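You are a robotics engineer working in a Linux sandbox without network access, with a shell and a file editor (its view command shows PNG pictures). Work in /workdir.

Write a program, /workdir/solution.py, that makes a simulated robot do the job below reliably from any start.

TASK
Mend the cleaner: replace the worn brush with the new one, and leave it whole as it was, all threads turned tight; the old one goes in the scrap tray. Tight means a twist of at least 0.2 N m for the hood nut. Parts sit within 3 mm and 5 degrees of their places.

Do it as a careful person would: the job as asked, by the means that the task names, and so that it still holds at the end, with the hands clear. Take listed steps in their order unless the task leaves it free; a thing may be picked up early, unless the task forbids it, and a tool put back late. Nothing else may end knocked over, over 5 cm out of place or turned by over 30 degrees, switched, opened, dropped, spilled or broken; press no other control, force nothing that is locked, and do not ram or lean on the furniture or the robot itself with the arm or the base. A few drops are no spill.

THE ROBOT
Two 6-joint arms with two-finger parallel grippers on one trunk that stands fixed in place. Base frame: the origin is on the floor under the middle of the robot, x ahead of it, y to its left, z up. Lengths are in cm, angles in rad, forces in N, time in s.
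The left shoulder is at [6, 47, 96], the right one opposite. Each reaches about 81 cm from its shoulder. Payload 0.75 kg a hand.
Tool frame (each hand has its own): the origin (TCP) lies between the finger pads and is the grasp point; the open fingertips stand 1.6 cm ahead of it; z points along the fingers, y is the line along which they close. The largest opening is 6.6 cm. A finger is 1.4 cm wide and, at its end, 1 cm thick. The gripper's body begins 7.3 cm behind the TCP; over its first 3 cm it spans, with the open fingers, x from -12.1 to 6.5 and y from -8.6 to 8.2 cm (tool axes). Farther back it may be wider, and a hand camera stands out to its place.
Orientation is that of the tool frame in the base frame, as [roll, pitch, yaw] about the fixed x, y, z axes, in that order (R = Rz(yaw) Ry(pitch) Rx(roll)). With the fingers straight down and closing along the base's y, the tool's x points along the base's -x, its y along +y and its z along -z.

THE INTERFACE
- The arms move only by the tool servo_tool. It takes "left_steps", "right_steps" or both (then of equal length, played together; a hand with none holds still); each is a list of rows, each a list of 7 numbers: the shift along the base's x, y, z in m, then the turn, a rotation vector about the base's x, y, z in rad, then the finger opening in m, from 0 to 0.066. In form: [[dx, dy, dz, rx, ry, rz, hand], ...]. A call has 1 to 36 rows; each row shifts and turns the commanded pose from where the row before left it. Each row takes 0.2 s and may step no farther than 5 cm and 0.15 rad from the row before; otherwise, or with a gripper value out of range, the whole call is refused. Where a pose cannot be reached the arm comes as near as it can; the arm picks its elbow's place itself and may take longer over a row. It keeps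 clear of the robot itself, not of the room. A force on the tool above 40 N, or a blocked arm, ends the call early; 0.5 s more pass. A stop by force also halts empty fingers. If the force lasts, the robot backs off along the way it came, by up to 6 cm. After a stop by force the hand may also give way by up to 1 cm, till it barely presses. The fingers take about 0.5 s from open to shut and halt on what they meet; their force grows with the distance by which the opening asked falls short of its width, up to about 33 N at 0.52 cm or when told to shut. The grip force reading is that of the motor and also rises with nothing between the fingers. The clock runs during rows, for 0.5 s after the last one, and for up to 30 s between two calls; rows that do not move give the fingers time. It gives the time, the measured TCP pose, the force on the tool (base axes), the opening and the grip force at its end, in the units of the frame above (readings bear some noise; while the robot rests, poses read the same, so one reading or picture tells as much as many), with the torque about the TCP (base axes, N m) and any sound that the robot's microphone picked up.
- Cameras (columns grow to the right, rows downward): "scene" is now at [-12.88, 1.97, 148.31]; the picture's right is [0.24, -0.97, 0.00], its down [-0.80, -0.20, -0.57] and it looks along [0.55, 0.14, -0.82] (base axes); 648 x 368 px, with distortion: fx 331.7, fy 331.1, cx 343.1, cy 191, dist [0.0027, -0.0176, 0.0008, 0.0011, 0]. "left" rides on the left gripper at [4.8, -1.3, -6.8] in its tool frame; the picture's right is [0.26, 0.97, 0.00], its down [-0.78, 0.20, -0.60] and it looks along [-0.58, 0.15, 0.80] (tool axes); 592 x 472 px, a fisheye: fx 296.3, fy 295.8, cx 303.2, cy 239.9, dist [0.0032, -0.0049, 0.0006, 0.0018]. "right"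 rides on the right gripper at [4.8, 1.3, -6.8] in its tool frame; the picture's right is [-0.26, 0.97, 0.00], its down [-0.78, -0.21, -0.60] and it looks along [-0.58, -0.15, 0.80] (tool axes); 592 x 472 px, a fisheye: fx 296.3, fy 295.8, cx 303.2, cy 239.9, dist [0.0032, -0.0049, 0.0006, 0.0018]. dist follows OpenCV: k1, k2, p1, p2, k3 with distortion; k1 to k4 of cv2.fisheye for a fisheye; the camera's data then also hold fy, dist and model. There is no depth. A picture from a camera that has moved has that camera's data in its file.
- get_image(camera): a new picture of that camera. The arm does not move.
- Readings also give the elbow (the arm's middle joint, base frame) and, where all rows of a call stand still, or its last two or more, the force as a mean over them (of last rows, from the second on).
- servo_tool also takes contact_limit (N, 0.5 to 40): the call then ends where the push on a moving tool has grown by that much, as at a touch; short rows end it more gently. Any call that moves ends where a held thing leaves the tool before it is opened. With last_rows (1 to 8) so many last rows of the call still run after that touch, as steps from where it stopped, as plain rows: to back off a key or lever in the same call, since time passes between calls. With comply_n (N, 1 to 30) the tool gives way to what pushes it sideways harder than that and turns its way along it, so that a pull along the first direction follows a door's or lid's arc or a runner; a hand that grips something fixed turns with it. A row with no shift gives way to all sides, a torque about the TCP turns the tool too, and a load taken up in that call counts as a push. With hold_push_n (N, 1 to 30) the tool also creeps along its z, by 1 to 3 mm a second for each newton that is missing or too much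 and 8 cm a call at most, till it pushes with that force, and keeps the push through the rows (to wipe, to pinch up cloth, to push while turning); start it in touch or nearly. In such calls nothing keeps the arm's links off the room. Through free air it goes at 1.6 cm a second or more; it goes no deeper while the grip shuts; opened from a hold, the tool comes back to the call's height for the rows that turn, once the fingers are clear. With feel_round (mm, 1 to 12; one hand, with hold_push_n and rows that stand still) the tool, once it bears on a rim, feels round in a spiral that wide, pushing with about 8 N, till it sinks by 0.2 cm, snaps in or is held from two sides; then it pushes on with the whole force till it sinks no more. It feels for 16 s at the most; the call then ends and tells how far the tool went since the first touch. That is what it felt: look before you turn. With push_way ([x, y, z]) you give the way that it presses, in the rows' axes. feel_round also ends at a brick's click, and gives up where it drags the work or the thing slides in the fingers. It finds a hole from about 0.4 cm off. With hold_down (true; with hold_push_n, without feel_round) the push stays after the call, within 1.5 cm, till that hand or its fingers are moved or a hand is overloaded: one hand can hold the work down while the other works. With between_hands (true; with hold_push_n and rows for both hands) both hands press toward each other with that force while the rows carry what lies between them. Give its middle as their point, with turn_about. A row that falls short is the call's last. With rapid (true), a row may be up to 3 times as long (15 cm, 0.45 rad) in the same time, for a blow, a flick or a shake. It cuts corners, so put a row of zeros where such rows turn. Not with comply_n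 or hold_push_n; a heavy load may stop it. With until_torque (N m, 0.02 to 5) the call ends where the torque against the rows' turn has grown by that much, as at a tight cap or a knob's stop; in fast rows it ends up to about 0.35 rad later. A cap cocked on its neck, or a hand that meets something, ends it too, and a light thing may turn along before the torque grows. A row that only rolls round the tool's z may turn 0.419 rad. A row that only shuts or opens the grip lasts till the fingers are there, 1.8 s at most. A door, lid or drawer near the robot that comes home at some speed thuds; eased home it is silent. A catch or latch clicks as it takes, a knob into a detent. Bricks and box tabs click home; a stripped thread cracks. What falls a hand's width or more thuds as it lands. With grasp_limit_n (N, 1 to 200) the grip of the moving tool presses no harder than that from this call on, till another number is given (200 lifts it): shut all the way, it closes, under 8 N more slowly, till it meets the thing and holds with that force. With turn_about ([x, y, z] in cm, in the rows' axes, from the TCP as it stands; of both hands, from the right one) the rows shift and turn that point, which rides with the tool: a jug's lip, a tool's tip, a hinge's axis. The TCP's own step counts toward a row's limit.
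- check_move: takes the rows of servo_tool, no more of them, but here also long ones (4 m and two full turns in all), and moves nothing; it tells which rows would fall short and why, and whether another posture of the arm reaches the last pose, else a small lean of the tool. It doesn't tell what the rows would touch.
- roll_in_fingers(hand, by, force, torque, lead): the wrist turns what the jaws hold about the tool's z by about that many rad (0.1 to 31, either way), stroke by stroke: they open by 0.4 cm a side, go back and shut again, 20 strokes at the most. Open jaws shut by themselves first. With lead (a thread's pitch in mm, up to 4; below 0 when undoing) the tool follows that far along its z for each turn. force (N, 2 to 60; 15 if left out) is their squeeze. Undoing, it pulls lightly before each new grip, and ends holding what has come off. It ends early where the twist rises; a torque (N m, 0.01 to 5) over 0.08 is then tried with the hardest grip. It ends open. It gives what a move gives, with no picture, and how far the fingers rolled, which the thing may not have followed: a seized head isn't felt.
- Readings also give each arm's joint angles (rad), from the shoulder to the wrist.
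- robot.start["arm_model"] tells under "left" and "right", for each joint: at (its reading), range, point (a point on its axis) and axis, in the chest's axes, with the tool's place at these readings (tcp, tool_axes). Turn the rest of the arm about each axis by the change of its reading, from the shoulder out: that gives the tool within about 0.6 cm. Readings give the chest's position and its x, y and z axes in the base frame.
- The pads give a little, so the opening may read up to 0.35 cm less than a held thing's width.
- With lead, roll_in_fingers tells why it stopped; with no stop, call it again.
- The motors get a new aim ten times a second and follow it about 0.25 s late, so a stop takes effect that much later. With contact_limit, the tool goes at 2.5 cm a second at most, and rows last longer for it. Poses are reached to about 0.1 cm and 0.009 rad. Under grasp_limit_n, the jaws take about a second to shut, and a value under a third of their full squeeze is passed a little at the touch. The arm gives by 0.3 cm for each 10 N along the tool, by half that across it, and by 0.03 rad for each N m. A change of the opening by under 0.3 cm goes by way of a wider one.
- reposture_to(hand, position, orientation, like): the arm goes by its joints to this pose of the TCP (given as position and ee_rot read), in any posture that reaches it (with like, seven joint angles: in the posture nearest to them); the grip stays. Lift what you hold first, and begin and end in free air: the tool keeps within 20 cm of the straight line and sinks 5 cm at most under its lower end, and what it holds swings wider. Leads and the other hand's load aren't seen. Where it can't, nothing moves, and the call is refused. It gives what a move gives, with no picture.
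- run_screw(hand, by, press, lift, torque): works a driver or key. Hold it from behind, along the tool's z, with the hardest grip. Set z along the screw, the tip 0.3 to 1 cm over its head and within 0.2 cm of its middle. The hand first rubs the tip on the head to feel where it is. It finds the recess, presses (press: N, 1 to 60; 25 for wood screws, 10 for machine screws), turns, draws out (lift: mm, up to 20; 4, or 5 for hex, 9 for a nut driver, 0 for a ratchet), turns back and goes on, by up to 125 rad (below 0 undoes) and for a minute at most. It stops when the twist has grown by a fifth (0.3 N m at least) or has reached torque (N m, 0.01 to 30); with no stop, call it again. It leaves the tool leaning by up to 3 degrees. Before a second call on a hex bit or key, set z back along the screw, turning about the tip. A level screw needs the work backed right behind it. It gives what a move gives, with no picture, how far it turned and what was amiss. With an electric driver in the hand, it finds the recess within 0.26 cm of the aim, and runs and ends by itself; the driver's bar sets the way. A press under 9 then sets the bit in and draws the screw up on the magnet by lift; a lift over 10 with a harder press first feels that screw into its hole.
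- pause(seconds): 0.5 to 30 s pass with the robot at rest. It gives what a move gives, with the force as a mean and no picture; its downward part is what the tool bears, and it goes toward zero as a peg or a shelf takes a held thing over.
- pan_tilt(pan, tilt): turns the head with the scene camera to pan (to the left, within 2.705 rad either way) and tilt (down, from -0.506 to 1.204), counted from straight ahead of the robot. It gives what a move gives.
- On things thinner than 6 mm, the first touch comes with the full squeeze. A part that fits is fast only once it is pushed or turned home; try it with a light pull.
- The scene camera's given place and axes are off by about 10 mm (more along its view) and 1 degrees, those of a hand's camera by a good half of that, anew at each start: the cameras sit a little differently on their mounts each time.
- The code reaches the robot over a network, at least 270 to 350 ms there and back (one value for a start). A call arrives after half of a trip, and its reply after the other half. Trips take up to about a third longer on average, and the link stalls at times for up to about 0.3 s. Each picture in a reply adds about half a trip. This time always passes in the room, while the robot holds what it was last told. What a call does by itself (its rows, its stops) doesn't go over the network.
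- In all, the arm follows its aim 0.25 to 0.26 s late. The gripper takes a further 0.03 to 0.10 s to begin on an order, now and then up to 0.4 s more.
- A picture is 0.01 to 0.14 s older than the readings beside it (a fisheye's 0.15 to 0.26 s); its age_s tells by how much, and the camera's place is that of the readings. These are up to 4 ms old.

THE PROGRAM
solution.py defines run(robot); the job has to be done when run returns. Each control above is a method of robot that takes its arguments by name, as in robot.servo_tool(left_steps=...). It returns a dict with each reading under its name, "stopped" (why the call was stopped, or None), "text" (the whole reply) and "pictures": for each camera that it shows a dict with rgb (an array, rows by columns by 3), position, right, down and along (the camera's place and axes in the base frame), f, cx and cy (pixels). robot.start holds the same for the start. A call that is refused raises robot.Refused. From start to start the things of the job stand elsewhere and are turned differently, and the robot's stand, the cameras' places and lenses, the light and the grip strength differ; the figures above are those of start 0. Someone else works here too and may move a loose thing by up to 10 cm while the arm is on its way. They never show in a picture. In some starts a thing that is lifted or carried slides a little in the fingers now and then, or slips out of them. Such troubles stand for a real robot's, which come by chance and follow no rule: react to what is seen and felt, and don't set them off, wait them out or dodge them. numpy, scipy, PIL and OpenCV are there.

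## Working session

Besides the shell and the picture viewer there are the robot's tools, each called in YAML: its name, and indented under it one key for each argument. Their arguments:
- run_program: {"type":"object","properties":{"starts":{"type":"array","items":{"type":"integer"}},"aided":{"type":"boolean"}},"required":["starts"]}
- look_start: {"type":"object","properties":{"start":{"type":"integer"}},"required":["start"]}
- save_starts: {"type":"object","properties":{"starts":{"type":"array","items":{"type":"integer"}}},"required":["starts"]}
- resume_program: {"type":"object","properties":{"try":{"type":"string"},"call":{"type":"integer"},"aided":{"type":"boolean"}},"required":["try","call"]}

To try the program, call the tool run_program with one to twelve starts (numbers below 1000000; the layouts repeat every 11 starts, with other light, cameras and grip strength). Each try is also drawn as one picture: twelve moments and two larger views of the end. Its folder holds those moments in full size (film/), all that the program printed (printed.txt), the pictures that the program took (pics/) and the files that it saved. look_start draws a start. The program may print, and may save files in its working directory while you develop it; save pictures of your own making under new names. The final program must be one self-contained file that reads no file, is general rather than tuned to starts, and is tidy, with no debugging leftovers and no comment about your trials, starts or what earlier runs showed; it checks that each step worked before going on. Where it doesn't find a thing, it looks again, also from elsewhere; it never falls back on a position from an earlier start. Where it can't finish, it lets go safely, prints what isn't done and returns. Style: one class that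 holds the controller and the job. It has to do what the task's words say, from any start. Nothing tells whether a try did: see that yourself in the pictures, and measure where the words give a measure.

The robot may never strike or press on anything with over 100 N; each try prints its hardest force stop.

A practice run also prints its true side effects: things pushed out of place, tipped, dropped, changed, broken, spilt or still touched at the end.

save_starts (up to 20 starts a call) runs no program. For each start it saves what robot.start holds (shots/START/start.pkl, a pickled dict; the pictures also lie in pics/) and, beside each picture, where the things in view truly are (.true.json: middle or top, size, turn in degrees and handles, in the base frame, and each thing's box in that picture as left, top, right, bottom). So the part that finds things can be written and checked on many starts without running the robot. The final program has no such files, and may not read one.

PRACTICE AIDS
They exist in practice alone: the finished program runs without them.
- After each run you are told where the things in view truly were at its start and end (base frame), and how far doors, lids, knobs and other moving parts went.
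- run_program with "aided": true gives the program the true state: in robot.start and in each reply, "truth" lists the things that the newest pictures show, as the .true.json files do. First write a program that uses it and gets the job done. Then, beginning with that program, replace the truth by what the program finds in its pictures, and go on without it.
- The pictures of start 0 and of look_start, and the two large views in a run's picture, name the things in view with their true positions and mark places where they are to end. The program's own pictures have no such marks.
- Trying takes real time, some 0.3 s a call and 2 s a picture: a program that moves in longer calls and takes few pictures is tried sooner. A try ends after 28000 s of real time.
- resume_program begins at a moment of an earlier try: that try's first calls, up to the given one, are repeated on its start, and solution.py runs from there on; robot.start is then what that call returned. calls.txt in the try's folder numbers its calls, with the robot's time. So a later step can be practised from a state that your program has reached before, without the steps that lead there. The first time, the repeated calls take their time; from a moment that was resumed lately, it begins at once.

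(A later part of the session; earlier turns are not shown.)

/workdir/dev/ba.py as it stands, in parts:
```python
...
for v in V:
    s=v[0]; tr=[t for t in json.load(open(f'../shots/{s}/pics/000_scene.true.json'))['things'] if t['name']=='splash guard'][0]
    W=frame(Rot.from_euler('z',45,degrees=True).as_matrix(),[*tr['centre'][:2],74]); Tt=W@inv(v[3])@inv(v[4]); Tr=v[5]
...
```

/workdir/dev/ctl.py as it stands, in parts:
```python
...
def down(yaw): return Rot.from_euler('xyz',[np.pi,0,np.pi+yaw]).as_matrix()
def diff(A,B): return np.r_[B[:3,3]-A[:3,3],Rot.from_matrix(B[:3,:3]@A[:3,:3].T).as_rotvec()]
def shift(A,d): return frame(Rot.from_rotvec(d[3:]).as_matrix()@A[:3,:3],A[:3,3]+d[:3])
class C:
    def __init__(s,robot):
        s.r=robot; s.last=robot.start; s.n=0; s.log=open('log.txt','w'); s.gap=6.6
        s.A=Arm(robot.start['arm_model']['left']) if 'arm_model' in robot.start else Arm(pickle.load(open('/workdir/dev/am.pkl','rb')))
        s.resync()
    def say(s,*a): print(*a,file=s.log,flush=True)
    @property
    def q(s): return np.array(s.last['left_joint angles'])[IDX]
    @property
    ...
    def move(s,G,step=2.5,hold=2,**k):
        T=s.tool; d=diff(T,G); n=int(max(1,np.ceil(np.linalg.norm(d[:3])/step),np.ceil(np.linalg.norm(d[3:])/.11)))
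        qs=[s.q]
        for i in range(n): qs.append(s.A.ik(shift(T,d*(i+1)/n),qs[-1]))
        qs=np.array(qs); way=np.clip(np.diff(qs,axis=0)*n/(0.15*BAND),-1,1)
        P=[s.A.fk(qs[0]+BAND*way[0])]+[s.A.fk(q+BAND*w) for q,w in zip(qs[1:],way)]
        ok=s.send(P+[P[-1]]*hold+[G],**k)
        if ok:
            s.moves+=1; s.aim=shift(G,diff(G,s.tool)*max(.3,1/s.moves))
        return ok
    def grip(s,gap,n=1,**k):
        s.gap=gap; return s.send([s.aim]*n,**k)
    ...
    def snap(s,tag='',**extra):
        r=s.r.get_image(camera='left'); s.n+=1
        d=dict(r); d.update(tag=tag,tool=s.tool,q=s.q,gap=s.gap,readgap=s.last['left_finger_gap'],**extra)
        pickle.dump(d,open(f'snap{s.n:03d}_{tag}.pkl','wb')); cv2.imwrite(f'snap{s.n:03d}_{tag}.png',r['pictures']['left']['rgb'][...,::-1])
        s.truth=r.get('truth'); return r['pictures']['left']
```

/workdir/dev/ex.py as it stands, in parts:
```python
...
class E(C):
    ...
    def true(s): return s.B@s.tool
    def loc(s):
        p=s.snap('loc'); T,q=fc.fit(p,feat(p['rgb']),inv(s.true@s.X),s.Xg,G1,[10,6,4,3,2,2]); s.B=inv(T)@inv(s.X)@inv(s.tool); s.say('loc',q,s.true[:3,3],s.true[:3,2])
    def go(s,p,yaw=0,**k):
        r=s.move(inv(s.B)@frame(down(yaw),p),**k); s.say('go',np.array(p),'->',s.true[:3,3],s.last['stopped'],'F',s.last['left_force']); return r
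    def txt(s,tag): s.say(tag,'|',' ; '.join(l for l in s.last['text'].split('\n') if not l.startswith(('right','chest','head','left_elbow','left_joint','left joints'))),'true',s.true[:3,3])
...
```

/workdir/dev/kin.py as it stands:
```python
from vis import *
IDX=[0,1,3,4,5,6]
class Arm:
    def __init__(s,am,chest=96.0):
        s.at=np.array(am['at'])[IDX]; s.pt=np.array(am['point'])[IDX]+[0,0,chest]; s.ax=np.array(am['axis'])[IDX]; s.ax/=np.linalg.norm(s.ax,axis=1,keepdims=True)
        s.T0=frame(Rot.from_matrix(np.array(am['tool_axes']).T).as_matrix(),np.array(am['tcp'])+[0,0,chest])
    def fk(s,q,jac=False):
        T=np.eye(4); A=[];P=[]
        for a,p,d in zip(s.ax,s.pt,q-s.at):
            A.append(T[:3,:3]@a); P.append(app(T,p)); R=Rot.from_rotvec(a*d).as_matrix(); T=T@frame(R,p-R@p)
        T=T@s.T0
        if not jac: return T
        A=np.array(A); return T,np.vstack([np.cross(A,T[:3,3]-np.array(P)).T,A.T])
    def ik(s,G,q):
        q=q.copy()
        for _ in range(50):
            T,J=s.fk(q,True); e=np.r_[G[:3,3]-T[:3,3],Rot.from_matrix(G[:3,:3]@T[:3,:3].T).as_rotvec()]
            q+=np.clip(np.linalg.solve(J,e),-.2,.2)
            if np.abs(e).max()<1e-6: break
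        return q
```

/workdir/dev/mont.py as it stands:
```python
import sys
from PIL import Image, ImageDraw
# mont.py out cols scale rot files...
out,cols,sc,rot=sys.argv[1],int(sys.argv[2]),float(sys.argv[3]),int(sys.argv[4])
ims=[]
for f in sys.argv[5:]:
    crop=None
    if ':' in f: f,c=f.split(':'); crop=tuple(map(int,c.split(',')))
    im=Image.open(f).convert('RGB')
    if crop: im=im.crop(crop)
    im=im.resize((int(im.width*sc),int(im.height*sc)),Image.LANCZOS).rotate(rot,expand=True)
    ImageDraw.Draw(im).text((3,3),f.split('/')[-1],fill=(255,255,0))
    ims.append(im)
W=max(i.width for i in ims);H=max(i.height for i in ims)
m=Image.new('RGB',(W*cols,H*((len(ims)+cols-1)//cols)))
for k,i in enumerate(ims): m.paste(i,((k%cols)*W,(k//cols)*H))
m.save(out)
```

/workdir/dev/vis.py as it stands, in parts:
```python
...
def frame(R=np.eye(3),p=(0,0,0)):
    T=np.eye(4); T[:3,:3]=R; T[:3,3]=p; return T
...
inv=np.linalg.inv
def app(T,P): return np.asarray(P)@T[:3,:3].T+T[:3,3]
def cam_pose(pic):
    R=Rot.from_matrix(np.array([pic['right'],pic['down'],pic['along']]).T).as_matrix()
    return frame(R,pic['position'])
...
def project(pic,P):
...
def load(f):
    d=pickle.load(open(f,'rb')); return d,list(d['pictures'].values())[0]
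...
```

```bash
cd /workdir && cut -c1-330 runs/011_start0/log.txt; cd runs/011_start0; ls *.png; python3 ../../dev/mont.py ../../pics/a.png 3 1 0 snap001*.png snap002*.png snap003*.png snap004*.png snap005*.png snap014*.png
```

```text
go [-5.6  0.  19. ] -> [-5.675 -0.132 18.585] None F [4.8, -4.4, 0.6]
go [-5.6  9.  19. ] -> [-5.387  8.904 19.267] None F [9.0, -5.9, 0.5]
go [-5.6  9.   5. ] -> [-5.936  9.307  5.655] None F [-2.1, 0.7, 0.5]
go [-5.6  9.   2.1] -> [-5.689  9.112  3.271] None F [-17.8, 13.4, 18.5]
down | t: 158.3 ; left_position: [41.32, 21.01, 77.09] ; left_ee_rot: [-3.121, 0.006, -2.348] ; left_force: [-17.8, 13.4, 18.5] ; left_moment: [-2.28, -2.72, 0.05] ; left_finger_gap: 2.35 ; left_finger_force: 32.8 true [-5.689  9.112  3.271]
go [-5.6  9.   8. ] -> [-5.688  9.286  7.648] None F [4.6, -2.9, -1.1]
go [-5.6  9.   9. ] -> [-5.538  9.111  8.829] None F [1.2, -0.4, -2.2]
[('hood nut', [55.9, 22.7, 85.9], -135.0, 0, [2.5, 2.5, 1.4]), ('hood nut', [41.1, 21.0, 74.7], -178.0, 0, [2.5, 2.5, 1.4])]
go [-5.6  9.  19. ] -> [-5.518  9.059 18.819] None F [1.1, -1.2, -2.3]
go [ 3  0 18] -> [ 2.972 -0.003 17.886] None F [-10.5, 6.9, -2.7]
loc 0.9764705882352941 [ 2.855  0.117 17.891] [-0.005  0.008 -1.   ]
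go [ 5.6  0.  15. ] -> [ 5.78   0.013 15.025] None F [-7.7, 4.0, -0.7]
go [ 5.6  0.  13.2] -> [ 5.521 -0.087 13.025] None F [8.9, -4.3, 1.7]
go [ 5.6  0.  13.2] -> [ 5.48   0.038 12.966] None F [-10.7, 4.3, -2.1]
grip | t: 180.5 ; left_position: [55.8, 22.69, 87.28] ; left_ee_rot: [-3.107, 0.019, 0.293] ; left_force: [-12.5, 6.3, 0.3] ; left_mean force: [-9.7, 5.01, 0.41] ; left_moment: [-0.42, -0.23, 0.01] ; left_finger_gap: 2.39 ; left_finger_force: 32.9 true [ 5.525 -0.148 13.37 ]
turn | t: 183.7 ; left_position: [55.78, 22.74, 87.32] ; left_ee_rot: [-3.129, 0.011, -1.201] ; left_force: [-14.4, 6.2, 0.0] ; left_moment: [-0.31, -0.22, 0.0] ; left_finger_gap: 2.42 ; left_finger_force: 32.6 true [ 5.602 -0.092 13.406]
[ 0.459  0.812  0.93  -0.016  1.398  2.402]
[('hood nut', [55.9, 22.7, 86.0], 139.0, 0, [2.5, 2.5, 1.4]), ('hood nut', [41.1, 21.0, 74.7], -178.0, 0, [2.5, 2.5, 1.4])]
grip | t: 190.1 ; left_position: [55.96, 22.58, 87.32] ; left_ee_rot: [-3.109, 0.013, 0.278] ; left_force: [15.1, -7.2, 7.0] ; left_mean force: [11.31, -5.26, 5.73] ; left_moment: [0.16, 0.37, -0.01] ; left_finger_gap: 2.4 ; left_finger_force: 32.7 true [ 5.61  -0.152 13.414]
turn | t: 193.2 ; left_position: [55.92, 22.72, 87.3] ; left_ee_rot: [-3.131, 0.009, -1.21] ; left_force: [-13.9, 6.6, 0.2] ; left_moment: [-0.44, -0.07, -0.05] ; left_finger_gap: 2.39 ; left_finger_force: 32.8 true [ 5.558 -0.082 13.38 ]
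[ 0.459  0.813  0.929 -0.014  1.4    2.391]
[('hood nut', [55.9, 22.7, 86.0], 54.0, 0, [2.5, 2.5, 1.4]), ('hood nut', [41.1, 21.0, 74.7], -178.0, 0, [2.5, 2.5, 1.4])]
grip | t: 200.0 ; left_position: [55.81, 22.66, 87.11] ; left_ee_rot: [-3.109, 0.021, 0.292] ; left_force: [-15.8, 8.5, -0.3] ; left_mean force: [-8.49, 4.06, 0.34] ; left_moment: [-0.57, -0.51, -0.01] ; left_finger_gap: 2.36 ; left_finger_force: 33.0 true [ 5.508 -0.095 13.142]
turn | t: 203.2 ; left_position: [55.9, 22.75, 87.05] ; left_ee_rot: [-3.129, 0.011, -1.201] ; left_force: [-3.2, 1.6, 0.3] ; left_moment: [-0.52, 0.02, -0.03] ; left_finger_gap: 2.35 ; left_finger_force: 33.1 true [ 5.59  -0.056 13.181]
[ 0.459  0.815  0.932 -0.016  1.396  2.402]
[('hood nut', [55.9, 22.7, 86.1], -31.0, 0, [2.5, 2.5, 1.4]), ('hood nut', [41.1, 21.0, 74.7], -178.0, 0, [2.5, 2.5, 1.4])]
grip | t: 210.3 ; left_position: [55.97, 22.75, 87.4] ; left_ee_rot: [-3.108, 0.015, 0.293] ; left_force: [0.7, -0.4, 1.8] ; left_mean force: [2.0, -1.01, 1.59] ; left_moment: [-0.09, 0.22, -0.01] ; left_finger_gap: 2.34 ; left_finger_force: 33.6 true [ 5.687 -0.157 13.629]
turn | t: 213.6 ; left_position: [55.89, 22.62, 87.42] ; left_ee_rot: [-3.126, 0.012, -1.204] ; left_force: [-12.9, 6.3, -0.1] ; left_moment: [-0.45, -0.09, -0.02] ; left_finger_gap: 2.34 ; left_finger_force: 33.4 true [ 5.539 -0.194 13.613]
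[ 0.461  0.812  0.923 -0.017  1.403  2.402]
[('hood nut', [55.9, 22.7, 86.2], -116.0, 0, [2.5, 2.5, 1.4]), ('hood nut', [41.1, 21.0, 74.7], -178.0, 0, [2.5, 2.5, 1.4])]
grip | t: 220.3 ; left_position: [55.88, 22.73, 87.29] ; left_ee_rot: [-3.107, 0.016, 0.287] ; left_force: [-4.7, 2.3, -0.2] ; left_mean force: [-2.61, 0.91, 0.56] ; left_moment: [-0.07, 0.04, 0.04] ; left_finger_gap: 2.36 ; left_finger_force: 33.2 true [ 5.558 -0.118 13.521]
turn | t: 223.4 ; left_position: [55.86, 22.79, 87.35] ; left_ee_rot: [-3.127, 0.011, -1.206] ; left_force: [-13.8, 6.6, -0.2] ; left_moment: [-0.4, -0.16, -0.01] ; left_finger_gap: 2.32 ; left_finger_force: 33.0 true [ 5.603 -0.094 13.657]
[ 0.459  0.808  0.929 -0.016  1.401  2.395]
[('hood nut', [55.9, 22.7, 86.3], 157.0, 0, [2.5, 2.5, 1.4]), ('hood nut', [41.1, 21.0, 74.7], -178.0, 0, [2.5, 2.5, 1.4])]
grip | t: 229.4 ; left_position: [55.9, 22.69, 87.57] ; left_ee_rot: [-3.109, 0.014, 0.283] ; left_force: [1.8, -0.4, 3.6] ; left_mean force: [0.5, -0.11, 2.18] ; left_moment: [-0.23, 0.27, 0.05] ; left_finger_gap: 2.38 ; left_finger_force: 32.7 true [ 5.681 -0.139 13.78 ]
turn | t: 232.6 ; left_position: [55.91, 22.7, 87.73] ; left_ee_rot: [-3.124, 0.011, -1.211] ; left_force: [-11.8, 5.5, -0.3] ; left_moment: [-0.39, 0.01, -0.04] ; left_finger_gap: 2.37 ; left_finger_force: 33.3 true [ 5.525 -0.147 13.824]
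[ 0.461  0.805  0.929 -0.017  1.401  2.393]
[('hood nut', [55.9, 22.7, 86.3], 68.0, 0, [2.5, 2.5, 1.4]), ('hood nut', [41.1, 21.0, 74.7], -178.0, 0, [2.5, 2.5, 1.4])]
grip | t: 239.0 ; left_position: [55.92, 22.63, 87.78] ; left_ee_rot: [-3.106, 0.012, 0.281] ; left_force: [7.6, -4.1, 6.4] ; left_mean force: [4.19, -2.08, 4.73] ; left_moment: [0.06, 0.26, 0.05] ; left_finger_gap: 2.38 ; left_finger_force: 33.1 true [ 5.616 -0.167 13.947]
turn | t: 242.2 ; left_position: [55.87, 22.66, 87.83] ; left_ee_rot: [-3.123, 0.009, -1.214] ; left_force: [-13.8, 6.3, 0.1] ; left_moment: [-0.39, -0.17, -0.03] ; left_finger_gap: 2.37 ; left_finger_force: 32.8 true [ 5.546 -0.085 13.995]
[ 0.461  0.803  0.927 -0.019  1.407  2.391]
[('hood nut', [55.9, 22.7, 86.4], -22.0, 0, [2.5, 2.5, 1.4]), ('hood nut', [41.1, 21.0, 74.7], -178.0, 0, [2.5, 2.5, 1.4])]
grip | t: 248.8 ; left_position: [55.94, 22.78, 87.66] ; left_ee_rot: [-3.107, 0.017, 0.286] ; left_force: [5.8, -3.5, 5.4] ; left_mean force: [1.34, -0.35, 3.16] ; left_moment: [0.14, 0.24, 0.02] ; left_finger_gap: 2.37 ; left_finger_force: 33.3 true [ 5.577 -0.176 13.817]
turn | t: 251.9 ; left_position: [55.86, 22.74, 87.8] ; left_ee_rot: [-3.125, 0.007, -1.206] ; left_force: [-13.7, 6.6, 0.3] ; left_moment: [-0.25, -0.21, 0.02] ; left_finger_gap: 2.37 ; left_finger_force: 32.8 true [ 5.615 -0.067 13.905]
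[ 0.459  0.803  0.93  -0.017  1.403  2.398]
[('hood nut', [55.9, 22.7, 86.6], -110.0, 0, [2.5, 2.5, 1.4]), ('hood nut', [41.1, 21.0, 74.7], -178.0, 0, [2.5, 2.5, 1.4])]
lift | t: 254.2 ; left_position: [55.89, 22.61, 89.12] ; left_ee_rot: [-3.117, 0.024, -1.201] ; left_force: [-9.7, 5.8, 1.1] ; left_moment: [-0.08, 0.1, 0.0] ; left_finger_gap: 2.37 ; left_finger_force: 33.2 true [ 5.706 -0.081 15.251]
[('hood nut', [56.0, 22.8, 87.9], -110.0, 1, [2.5, 2.5, 1.4]), ('hood nut', [41.1, 21.0, 74.7], -178.0, 0, [2.5, 2.5, 1.4])]
film.png
snap001_stud.png
snap002_nutheld.png
snap003_nutdown.png
snap004_loc.png
snap005_atnut.png
snap006_turn.png
snap007_turn.png
snap008_turn.png
snap009_turn.png
snap010_turn.png
snap011_turn.png
snap012_turn.png
snap013_turn.png
snap014_lift.png
```

View /workdir/pics/a.png

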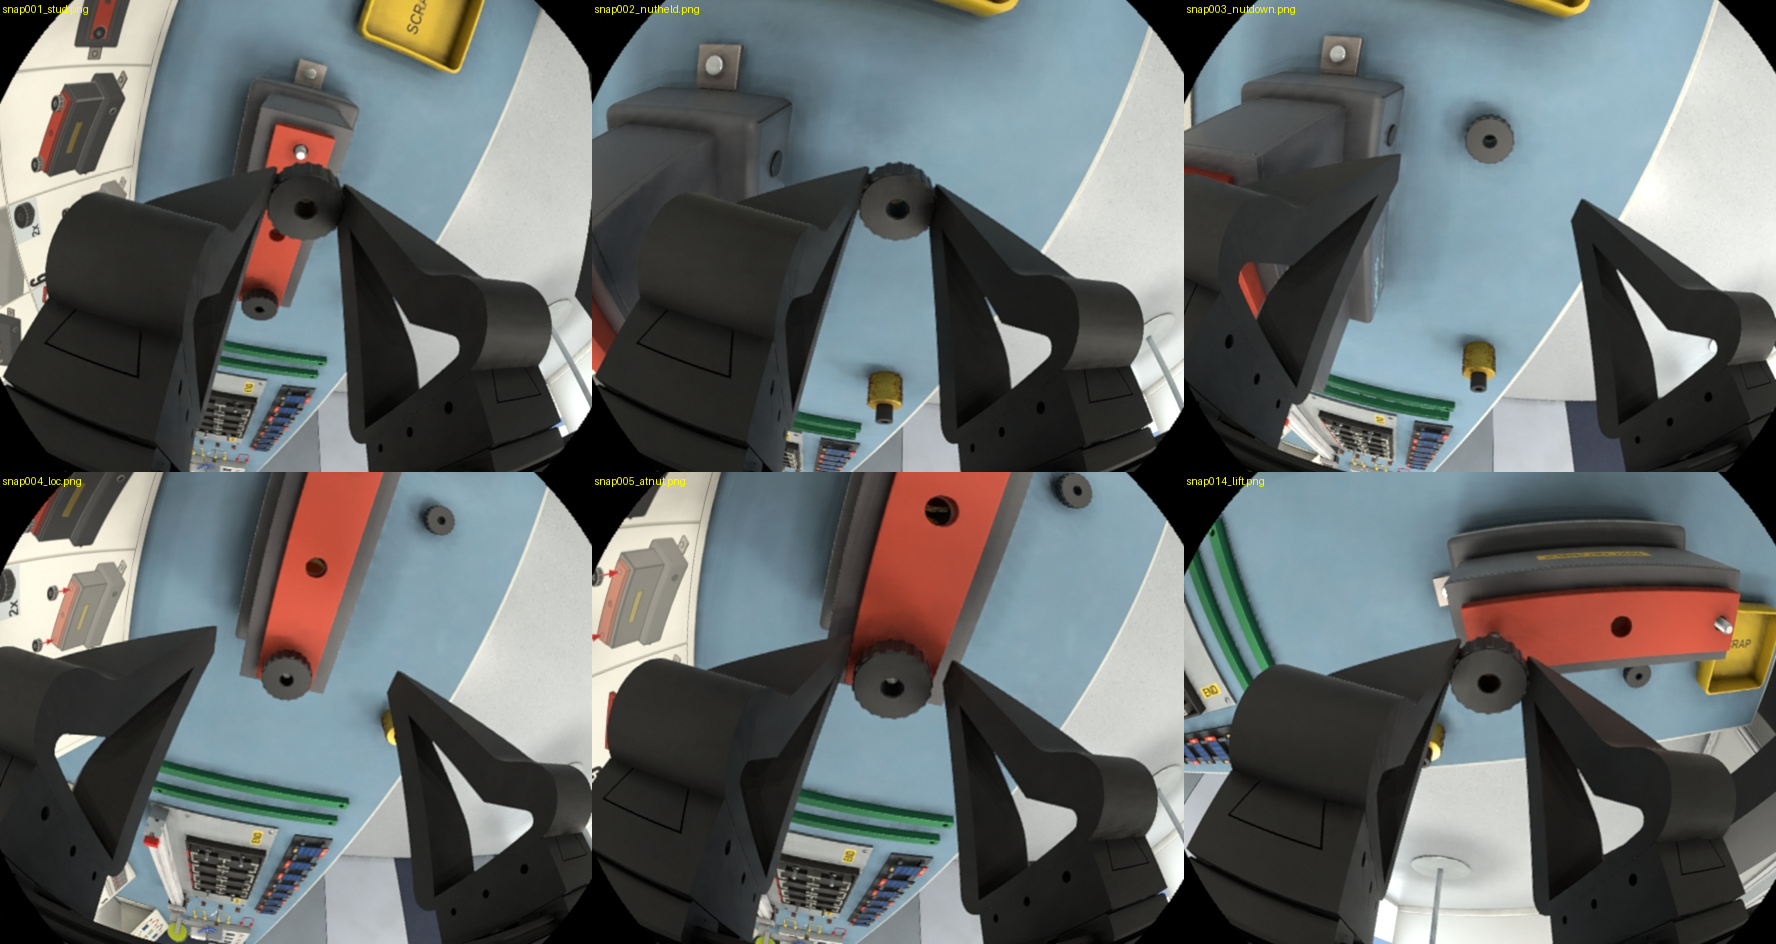

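View /workdir/runs/011_start0/film.png

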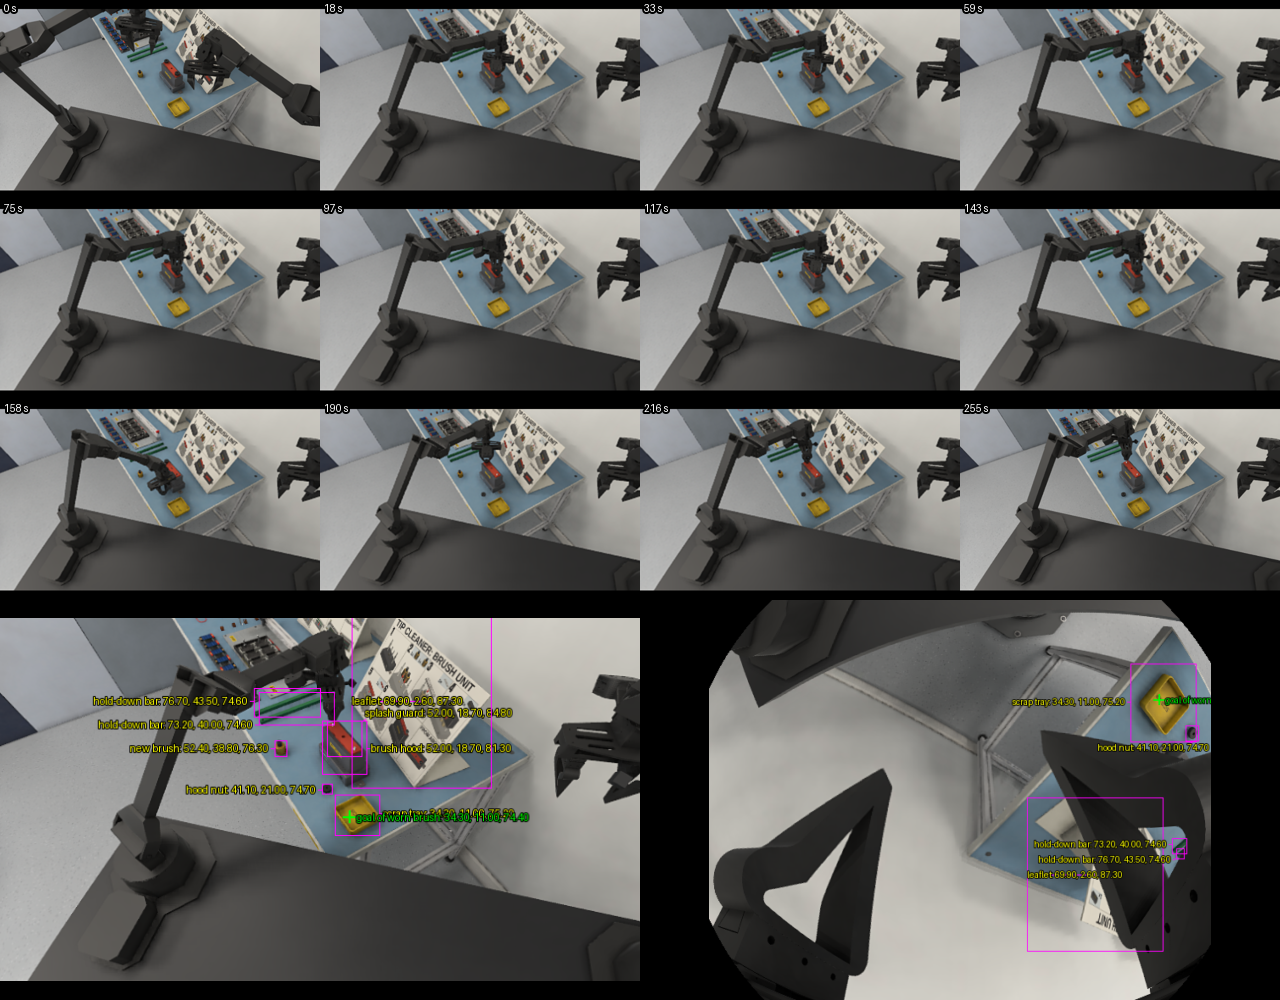

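```bash
cd /workdir && ls runs/011_start0/film; python3 dev/mont.py pics/a.png 3 3 0 runs/011_start0/film/00*:200,0,420,160 runs/011_start0/film/01*:250,20,470,180 runs/011_start0/film/02*:250,20,470,180 runs/011_start0/film/06*:250,20,470,180 runs/011_start0/film/08*:250,70,470,230 runs/011_start0/film/09*:250,20,470,180
```

```text
00_0s.png
01_18s.png
02_33s.png
03_59s.png
04_75s.png
05_97s.png
06_117s.png
07_143s.png
08_158s.png
09_190s.png
10_216s.png
11_255s.pngTraceback (most recent call last):
  File "/workdir/dev/mont.py", line 9, in <module>
    im=Image.open(f).convert('RGB')
       ~~~~~~~~~~^^^
    fp = builtins.open(filename, "rb")
FileNotFoundError: [Errno 2] No such file or directory: 'runs/011_start0/film/00*'
```

View /workdir/pics/a.png

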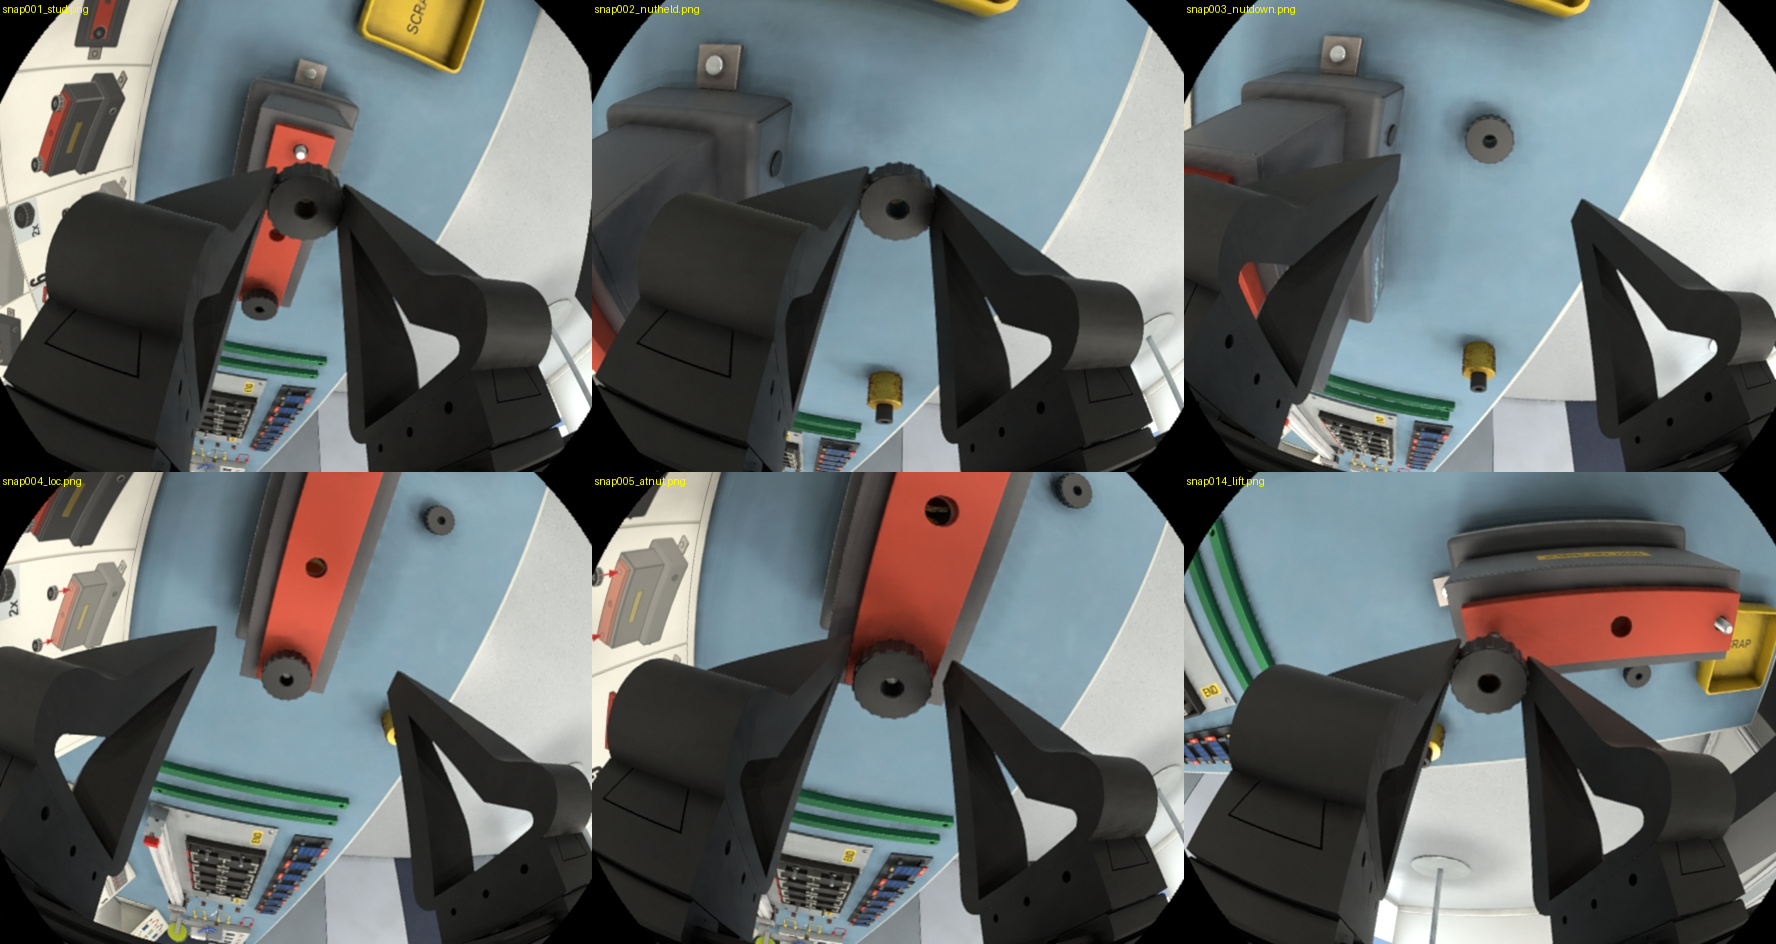

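```bash
cd /workdir && F=runs/011_start0/film; python3 -c "
from PIL import Image; print(Image.open('$F/00_0s.png').size)"; python3 dev/mont.py pics/a.png 3 2.4 0 $F/00_0s.png:200,0,420,160 $F/01_18s.png:250,20,470,180 $F/02_33s.png:250,20,470,180 $F/06_117s.png:250,20,470,180 $F/08_158s.png:250,70,470,230 $F/11_255s.png:428,50,648,210
```

```text
(640, 400)
```

View /workdir/pics/a.png

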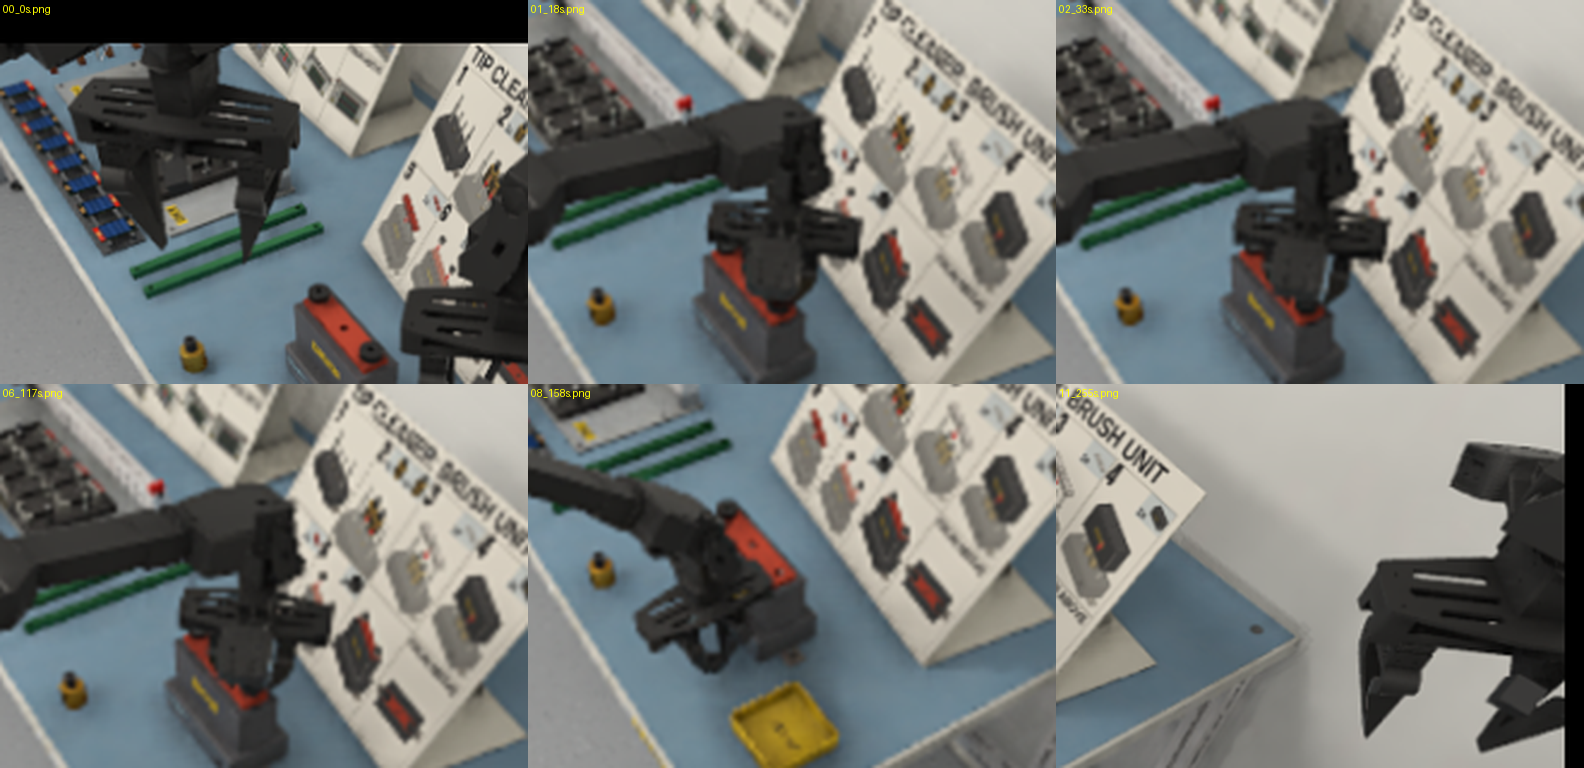

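```bash
cd /workdir
cat > dev/ortho.py <<'E'
from vis import *
import json
ims=[]
for s in range(11):
    d=pickle.load(open(f'../shots/{s}/start.pkl','rb')); p=d['pictures']['scene']
    th=json.load(open(f'../shots/{s}/pics/000_scene.true.json'))['things']
    tr=[t for t in th if t['name']=='splash guard'][0]
    W=frame(Rot.from_euler('z',45,degrees=True).as_matrix(),[*tr['centre'][:2],74])
    k=6; xs=np.arange(-35,40,1/k); ys=np.arange(28,-22,-1/k); X,Y=np.meshgrid(xs,ys); P=app(W,np.c_[X.ravel(),Y.ravel(),0*X.ravel()])
    uv=project(p,app(inv(cam_pose(p)),P)).astype(np.float32).reshape(*X.shape,2)
    im=cv2.remap(p['rgb'][...,::-1].copy(),uv[...,0],uv[...,1],cv2.INTER_LINEAR)
    r=np.linalg.norm(P+[0,0,22]-[6,47,96],axis=1).reshape(X.shape); im[np.abs(r-59.3)<.12]=(0,0,255)
    im[(np.abs(X%10)<.1)|(np.abs(Y%10)<.1)]//=2
    cv2.rectangle(im,(int(27.7*k),int(25.4*k)),(int(42.3*k),int(30.6*k)),(0,255,0)); cv2.putText(im,str(s),(5,20),0,.7,(0,255,255),2); ims.append(im)
ims.append(ims[0]*0)
cv2.imwrite('../pics/a.png',np.vstack([np.hstack(ims[i:i+4]) for i in(0,4,8)]))
E
cd dev && python3 ortho.py
```

```text
(no output)
```

View /workdir/pics/a.png

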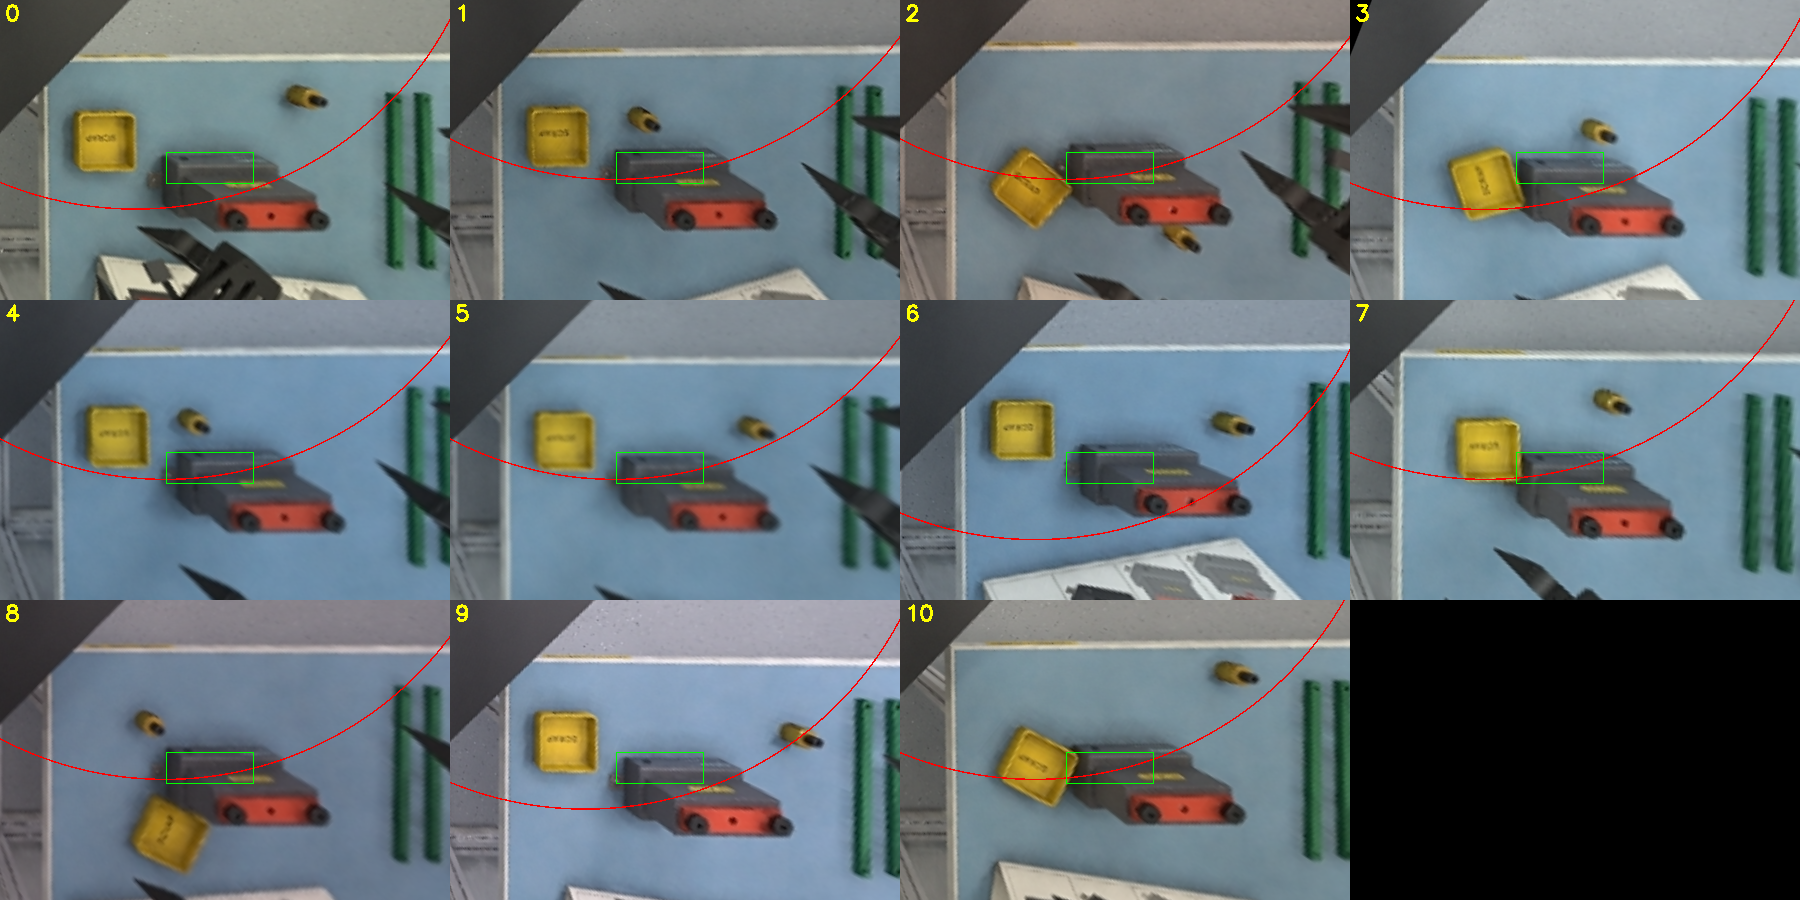

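```bash
cd /workdir && tail -4 runs/011_start0/calls.txt; cat > solution.py <<'E'
import sys, os
sys.path.insert(0,'/workdir/dev')
from ex import *
def touch(c,p,yaw=0,lim=6):
    ok=c.go(p,yaw,contact_limit=lim,step=.3); c.txt('touch')
def run(robot):
    c=E(robot); c.gap=0
    c.go([5.6,0,19],90); c.go([-10,14,19],90); c.go([-10,14,5],90); touch(c,[-10,14,1],90); c.grip(4); c.go([-10,14,7],90); c.gap=6.6; c.go([-10,14,19],90);  c.snap('nut2'); c.tr('nut')
    c.go([0,0,21]); c.snap('guardview'); c.go([0,0,16]); c.loc(); c.go([0,0,16]); c.gap=4.2; c.go([0,0,13.2]); touch(c,[0,0,11]); c.move(shift(c.tool,np.r_[0,0,.1,0,0,0])); c.txt('backed'); c.grip(0); c.txt('grip'); c.snap('guardgrip')
    c.go([0,0,14]); c.snap('guardlift'); c.go([0,0,17]); c.snap('guardlift'); c.tr('guard','hood'); c.go([0,0,21]); c.snap('guardlift'); c.go([2,16,17]); c.go([2,16,4]); c.snap('guardheld'); touch(c,[2,16,.5]); c.grip(4.2); c.go([2,16,8]); c.snap('guarddown'); c.tr('guard'); c.gap=6.6; c.go([2,16,18])
    c.go([0,0,21]); c.snap('hoodview'); c.go([0,0,15]); c.snap('hoodview'); c.go([0,0,12.5]); c.snap('hoodview'); c.go([0,0,9.5]); c.snap('hoodview'); c.grip(0); c.txt('grip'); c.snap('hoodgrip')
    for z in (11,13,15,17,19,21): c.go([0,0,z]); c.snap('hoodlift'); c.tr('hood','bridge','brush')
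    c.go([2,10.5,21]); c.go([2,10.5,8]); c.snap('hoodheld'); touch(c,[2,10.5,4]); c.grip(6.6); c.go([2,10.5,12]); c.snap('hooddown'); c.go([2,10.5,20]); c.snap('hooddown'); c.tr('hood')
    for p,y in [([0,0,20],0),([0,0,15],0),([0,0,15],90),([0,0,20],90),([0,0,20],-90),([0,0,15],-90),([0,0,15],0)]:
        c.go(p,y); c.snap('open'); c.tr('bridge','brush')
E
```

```text
117 251.9 s servo_tool
118 252.2 s get_image
119 254.2 s servo_tool
120 254.5 s get_image
```

resume_program:
  try: "011_start0"
  call: 119
  aided: true

```text
start 0: the program crashed; ended at 258 s after 3 calls; force stops 0; side effects: bu nut0 is still touched; picture: runs/012_start0/film.png
truly, at the start (base frame, cm): new brush middle [52.4, 38.8, 76.3], turned 24.0 degrees; brush hood middle [52.0, 18.7, 81.3], turned -135.0 degrees; splash guard middle [52.0, 18.7, 84.8], turned -135.0 degrees; hood nut middle [55.9, 22.7, 85.9], turned -135.0 degrees; hood nut middle [48.0, 14.8, 85.9], turned -135.0 degrees; scrap top [34.3, 11.0, 74.4], turned -135.0 degrees; scrap tray middle [34.3, 11.0, 75.2], turned -135.0 degrees; leaflet middle [69.9, 2.6, 87.3], turned -142.0 degrees
truly, at the end (base frame, cm): new brush middle [52.4, 38.8, 76.3], turned 24.0 degrees; brush hood middle [51.9, 18.7, 81.3], turned -135.0 degrees; splash guard middle [51.9, 18.7, 84.8], turned -136.0 degrees; hood nut middle [55.5, 22.9, 90.9], turned -72.0 degrees; hood nut middle [41.3, 20.9, 74.7], turned -178.0 degrees; scrap top [34.3, 11.0, 74.4], turned -135.0 degrees; leaflet middle [69.9, 2.6, 87.3], turned -142.0 degrees; scrap tray middle [34.3, 11.0, 75.2], turned -135.0 degrees; hold-down bar middle [73.2, 40.0, 74.6], turned -46.0 degrees; hold-down bar middle [76.7, 43.5, 74.6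], turned -45.0 degrees; red-ended solar panel middle [74.6, 59.1, 75.5], turned -45.0 degrees
Traceback (most recent call last):
  File "solution.py", line 8, in run
    c.go([5.6,0,19],90); c.go([-10,14,19],90); c.go([-10,14,5],90); touch(c,[-10,14,1],90); c.grip(4); c.go([-10,14,7],90); c.gap=6.6; c.go([-10,14,19],90);  c.snap('nut2'); c.tr('nut')
                                               ~~~~^^^^^^^^^^^^^^^
  File "/workdir/dev/ex.py", line 15, in go
    r=s.move(inv(s.B)@frame(down(yaw),p),**k); s.say('go',np.array(p),'->',s.true[:3,3],s.last['stopped'],'F',s.last['left_force']); return r
  File "/workdir/dev/ctl.py", line 37, in move
    ok=s.send(P+[P[-1]]*hold+[G],**k)
  File "/workdir/dev/ctl.py", line 28, in send
    s.last=s.r.servo_tool(left_steps=rows[i:i+36],**k)
           ~~~~~~~~~~~~~~^^^^^^^^^^^^^^^^^^^^^^^^^^^^^
Refused: row 1 steps farther than a row can; nothing moved
```

```bash
cd /workdir && cat runs/012_start0/log.txt; tail -4 runs/012_start0/calls.txt; python3 -c "
import pickle,numpy as np
am=pickle.load(open('dev/am.pkl','rb')); print(am)"
```

```text
go [ 5.6  0.  19. ] -> [ 5.798 -0.031 17.518] None F [5.1, -3.0, -3.8]
go [-10  14  19] -> [ 5.565  0.168 18.239] None F [21.4, -10.0, 0.8]
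118 251.4 s get_image
119 253.3 s servo_tool
120 255.9 s servo_tool
121 257.1 s servo_tool
{'at': [0.67492, -0.00419, 0.0, 1.42925, -0.00157, 1.72997, 0.67178], 'range': [[-3.05433, 3.05433], [-1.81514, 1.22173], [0.0, 0.0], [0.03491, 3.10669], [-3.05433, 3.05433], [-1.8326, 2.19911], [-3.05433, 3.05433]], 'point': [[6.0, 47.0, -4.8], [6.0, 47.0, 0.0], [6.0, 47.0, 0.0], [10.55, 43.36, 30.03], [26.0, 30.99, 32.93], [33.72, 24.81, 34.38], [33.62, 24.91, 23.91]], 'axis': [[0.0, 0.0, -1.0], [0.6249, 0.7807, 0.0], [0.0, 0.0, 0.0], [0.6249, 0.7807, 0.0], [-0.7724, 0.6183, -0.1453], [0.6247, 0.7808, 0.0015], [0.0095, -0.0096, 0.9999]], 'slides': [False, False, False, False, False, False, False], 'tcp': [33.54, 25.0, 14.41], 'tool_axes': [[-1.0, 0.0021, 0.0087], [0.0022, 1.0, 0.0095], [-0.0087, 0.0096, -0.9999]]}
```

```bash
cd /workdir && python3 - <<'E'
import re
s=open('dev/ctl.py').read()
s=s.replace("class C:","""SH=np.array([6,47,96.])
def reach(G,R=59.4):
    G=G.copy()
    for _ in range(200):
        w=G[:3,3]-19.97*G[:3,2]-SH; over=np.linalg.norm(w)-R
        if over<0.005: break
        ax=np.cross(G[:3,2],w); ax/=np.linalg.norm(ax); G=shift(G,np.r_[0,0,0,ax*min(over/20,.05)])
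    return G
class C:""")
s=s.replace("T=s.tool; d=diff(T,G);","G=reach(G); T=s.tool; d=diff(T,G);").replace("s.A.ik(shift(T,d*(i+1)/n),qs[-1])","s.A.ik(reach(shift(T,d*(i+1)/n),59.7),qs[-1])")
open('dev/ctl.py','w').write(s)
s=open('solution.py').read()
s=s.replace("c.go([5.6,0,19],90); c.go([-10,14,19],90); c.go([-10,14,5],90); touch(c,[-10,14,1],90); c.grip(4); c.go([-10,14,7],90); c.gap=6.6; c.go([-10,14,19],90);","c.go([5.6,0,18],60); c.go([-10,14,19],60); c.go([-10,14,5],60); touch(c,[-10,14,1],60); c.grip(4); c.go([-10,14,7],60); c.gap=6.6; c.go([-10,14,19],60);")
s=s.replace("([0,0,15],90),([0,0,20],90)","([0,0,15],70),([0,0,20],70)")
s=s.replace("def touch(c,p,yaw=0,lim=6):\n    ok=c.go(p,yaw,contact_limit=lim,step=.3)","def touch(c,p,yaw=0,lim=8):\n    ok=c.go(p,yaw,contact_limit=lim,step=.3)")
open('solution.py','w').write(s)
s=open('dev/ex.py').read()
s=s.replace("down(yaw)","down(np.radians(yaw))")
open('dev/ex.py','w').write(s)
E
grep -n "down(" dev/ex.py
```

```text
15:        r=s.move(inv(s.B)@frame(down(np.radians(yaw)),p),**k); s.say('go',np.array(p),'->',s.true[:3,3],s.last['stopped'],'F',s.last['left_force']); return r
```

resume_program:
  try: "011_start0"
  call: 119
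  aided: true

```text
start 0: the program ran to its end; ended at 385 s after 77 calls; force stops 0; side effects: none; picture: runs/013_start0/film.png
truly, at the start (base frame, cm): new brush middle [52.4, 38.8, 76.3], turned 24.0 degrees; brush hood middle [52.0, 18.7, 81.3], turned -135.0 degrees; splash guard middle [52.0, 18.7, 84.8], turned -135.0 degrees; hood nut middle [55.9, 22.7, 85.9], turned -135.0 degrees; hood nut middle [48.0, 14.8, 85.9], turned -135.0 degrees; scrap top [34.3, 11.0, 74.4], turned -135.0 degrees; scrap tray middle [34.3, 11.0, 75.2], turned -135.0 degrees; leaflet middle [69.9, 2.6, 87.3], turned -142.0 degrees
truly, at the end (base frame, cm): fitted brush middle [53.2, 20.0, 80.7], turned -135.0 degrees; new brush middle [52.4, 38.8, 76.3], turned 24.0 degrees; bearing bridge middle [51.9, 18.7, 83.7], turned -135.0 degrees; brush hood middle [45.8, 27.7, 77.8], turned -135.0 degrees; splash guard middle [46.0, 27.8, 81.2], turned -136.0 degrees; hood nut middle [35.0, 21.3, 74.7], turned -116.0 degrees; hood nut middle [41.3, 20.9, 74.7], turned -178.0 degrees; worn brush middle [50.8, 17.5, 80.7], turned -135.0 degrees; scrap top [34.3, 11.0, 74.4], turned -135.0 degrees; scrap tray middle [34.3, 11.0, 75.2], turned -135.0 degrees; leaflet middle [69.9, 2.6, 87.3], turned -142.0 degrees; hold-down bar middle [73.2, 40.0, 74.6], turned -46.0 degrees; hold-down bar middle [76.7, 43.5, 74.6], turned -45.0 degrees
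```

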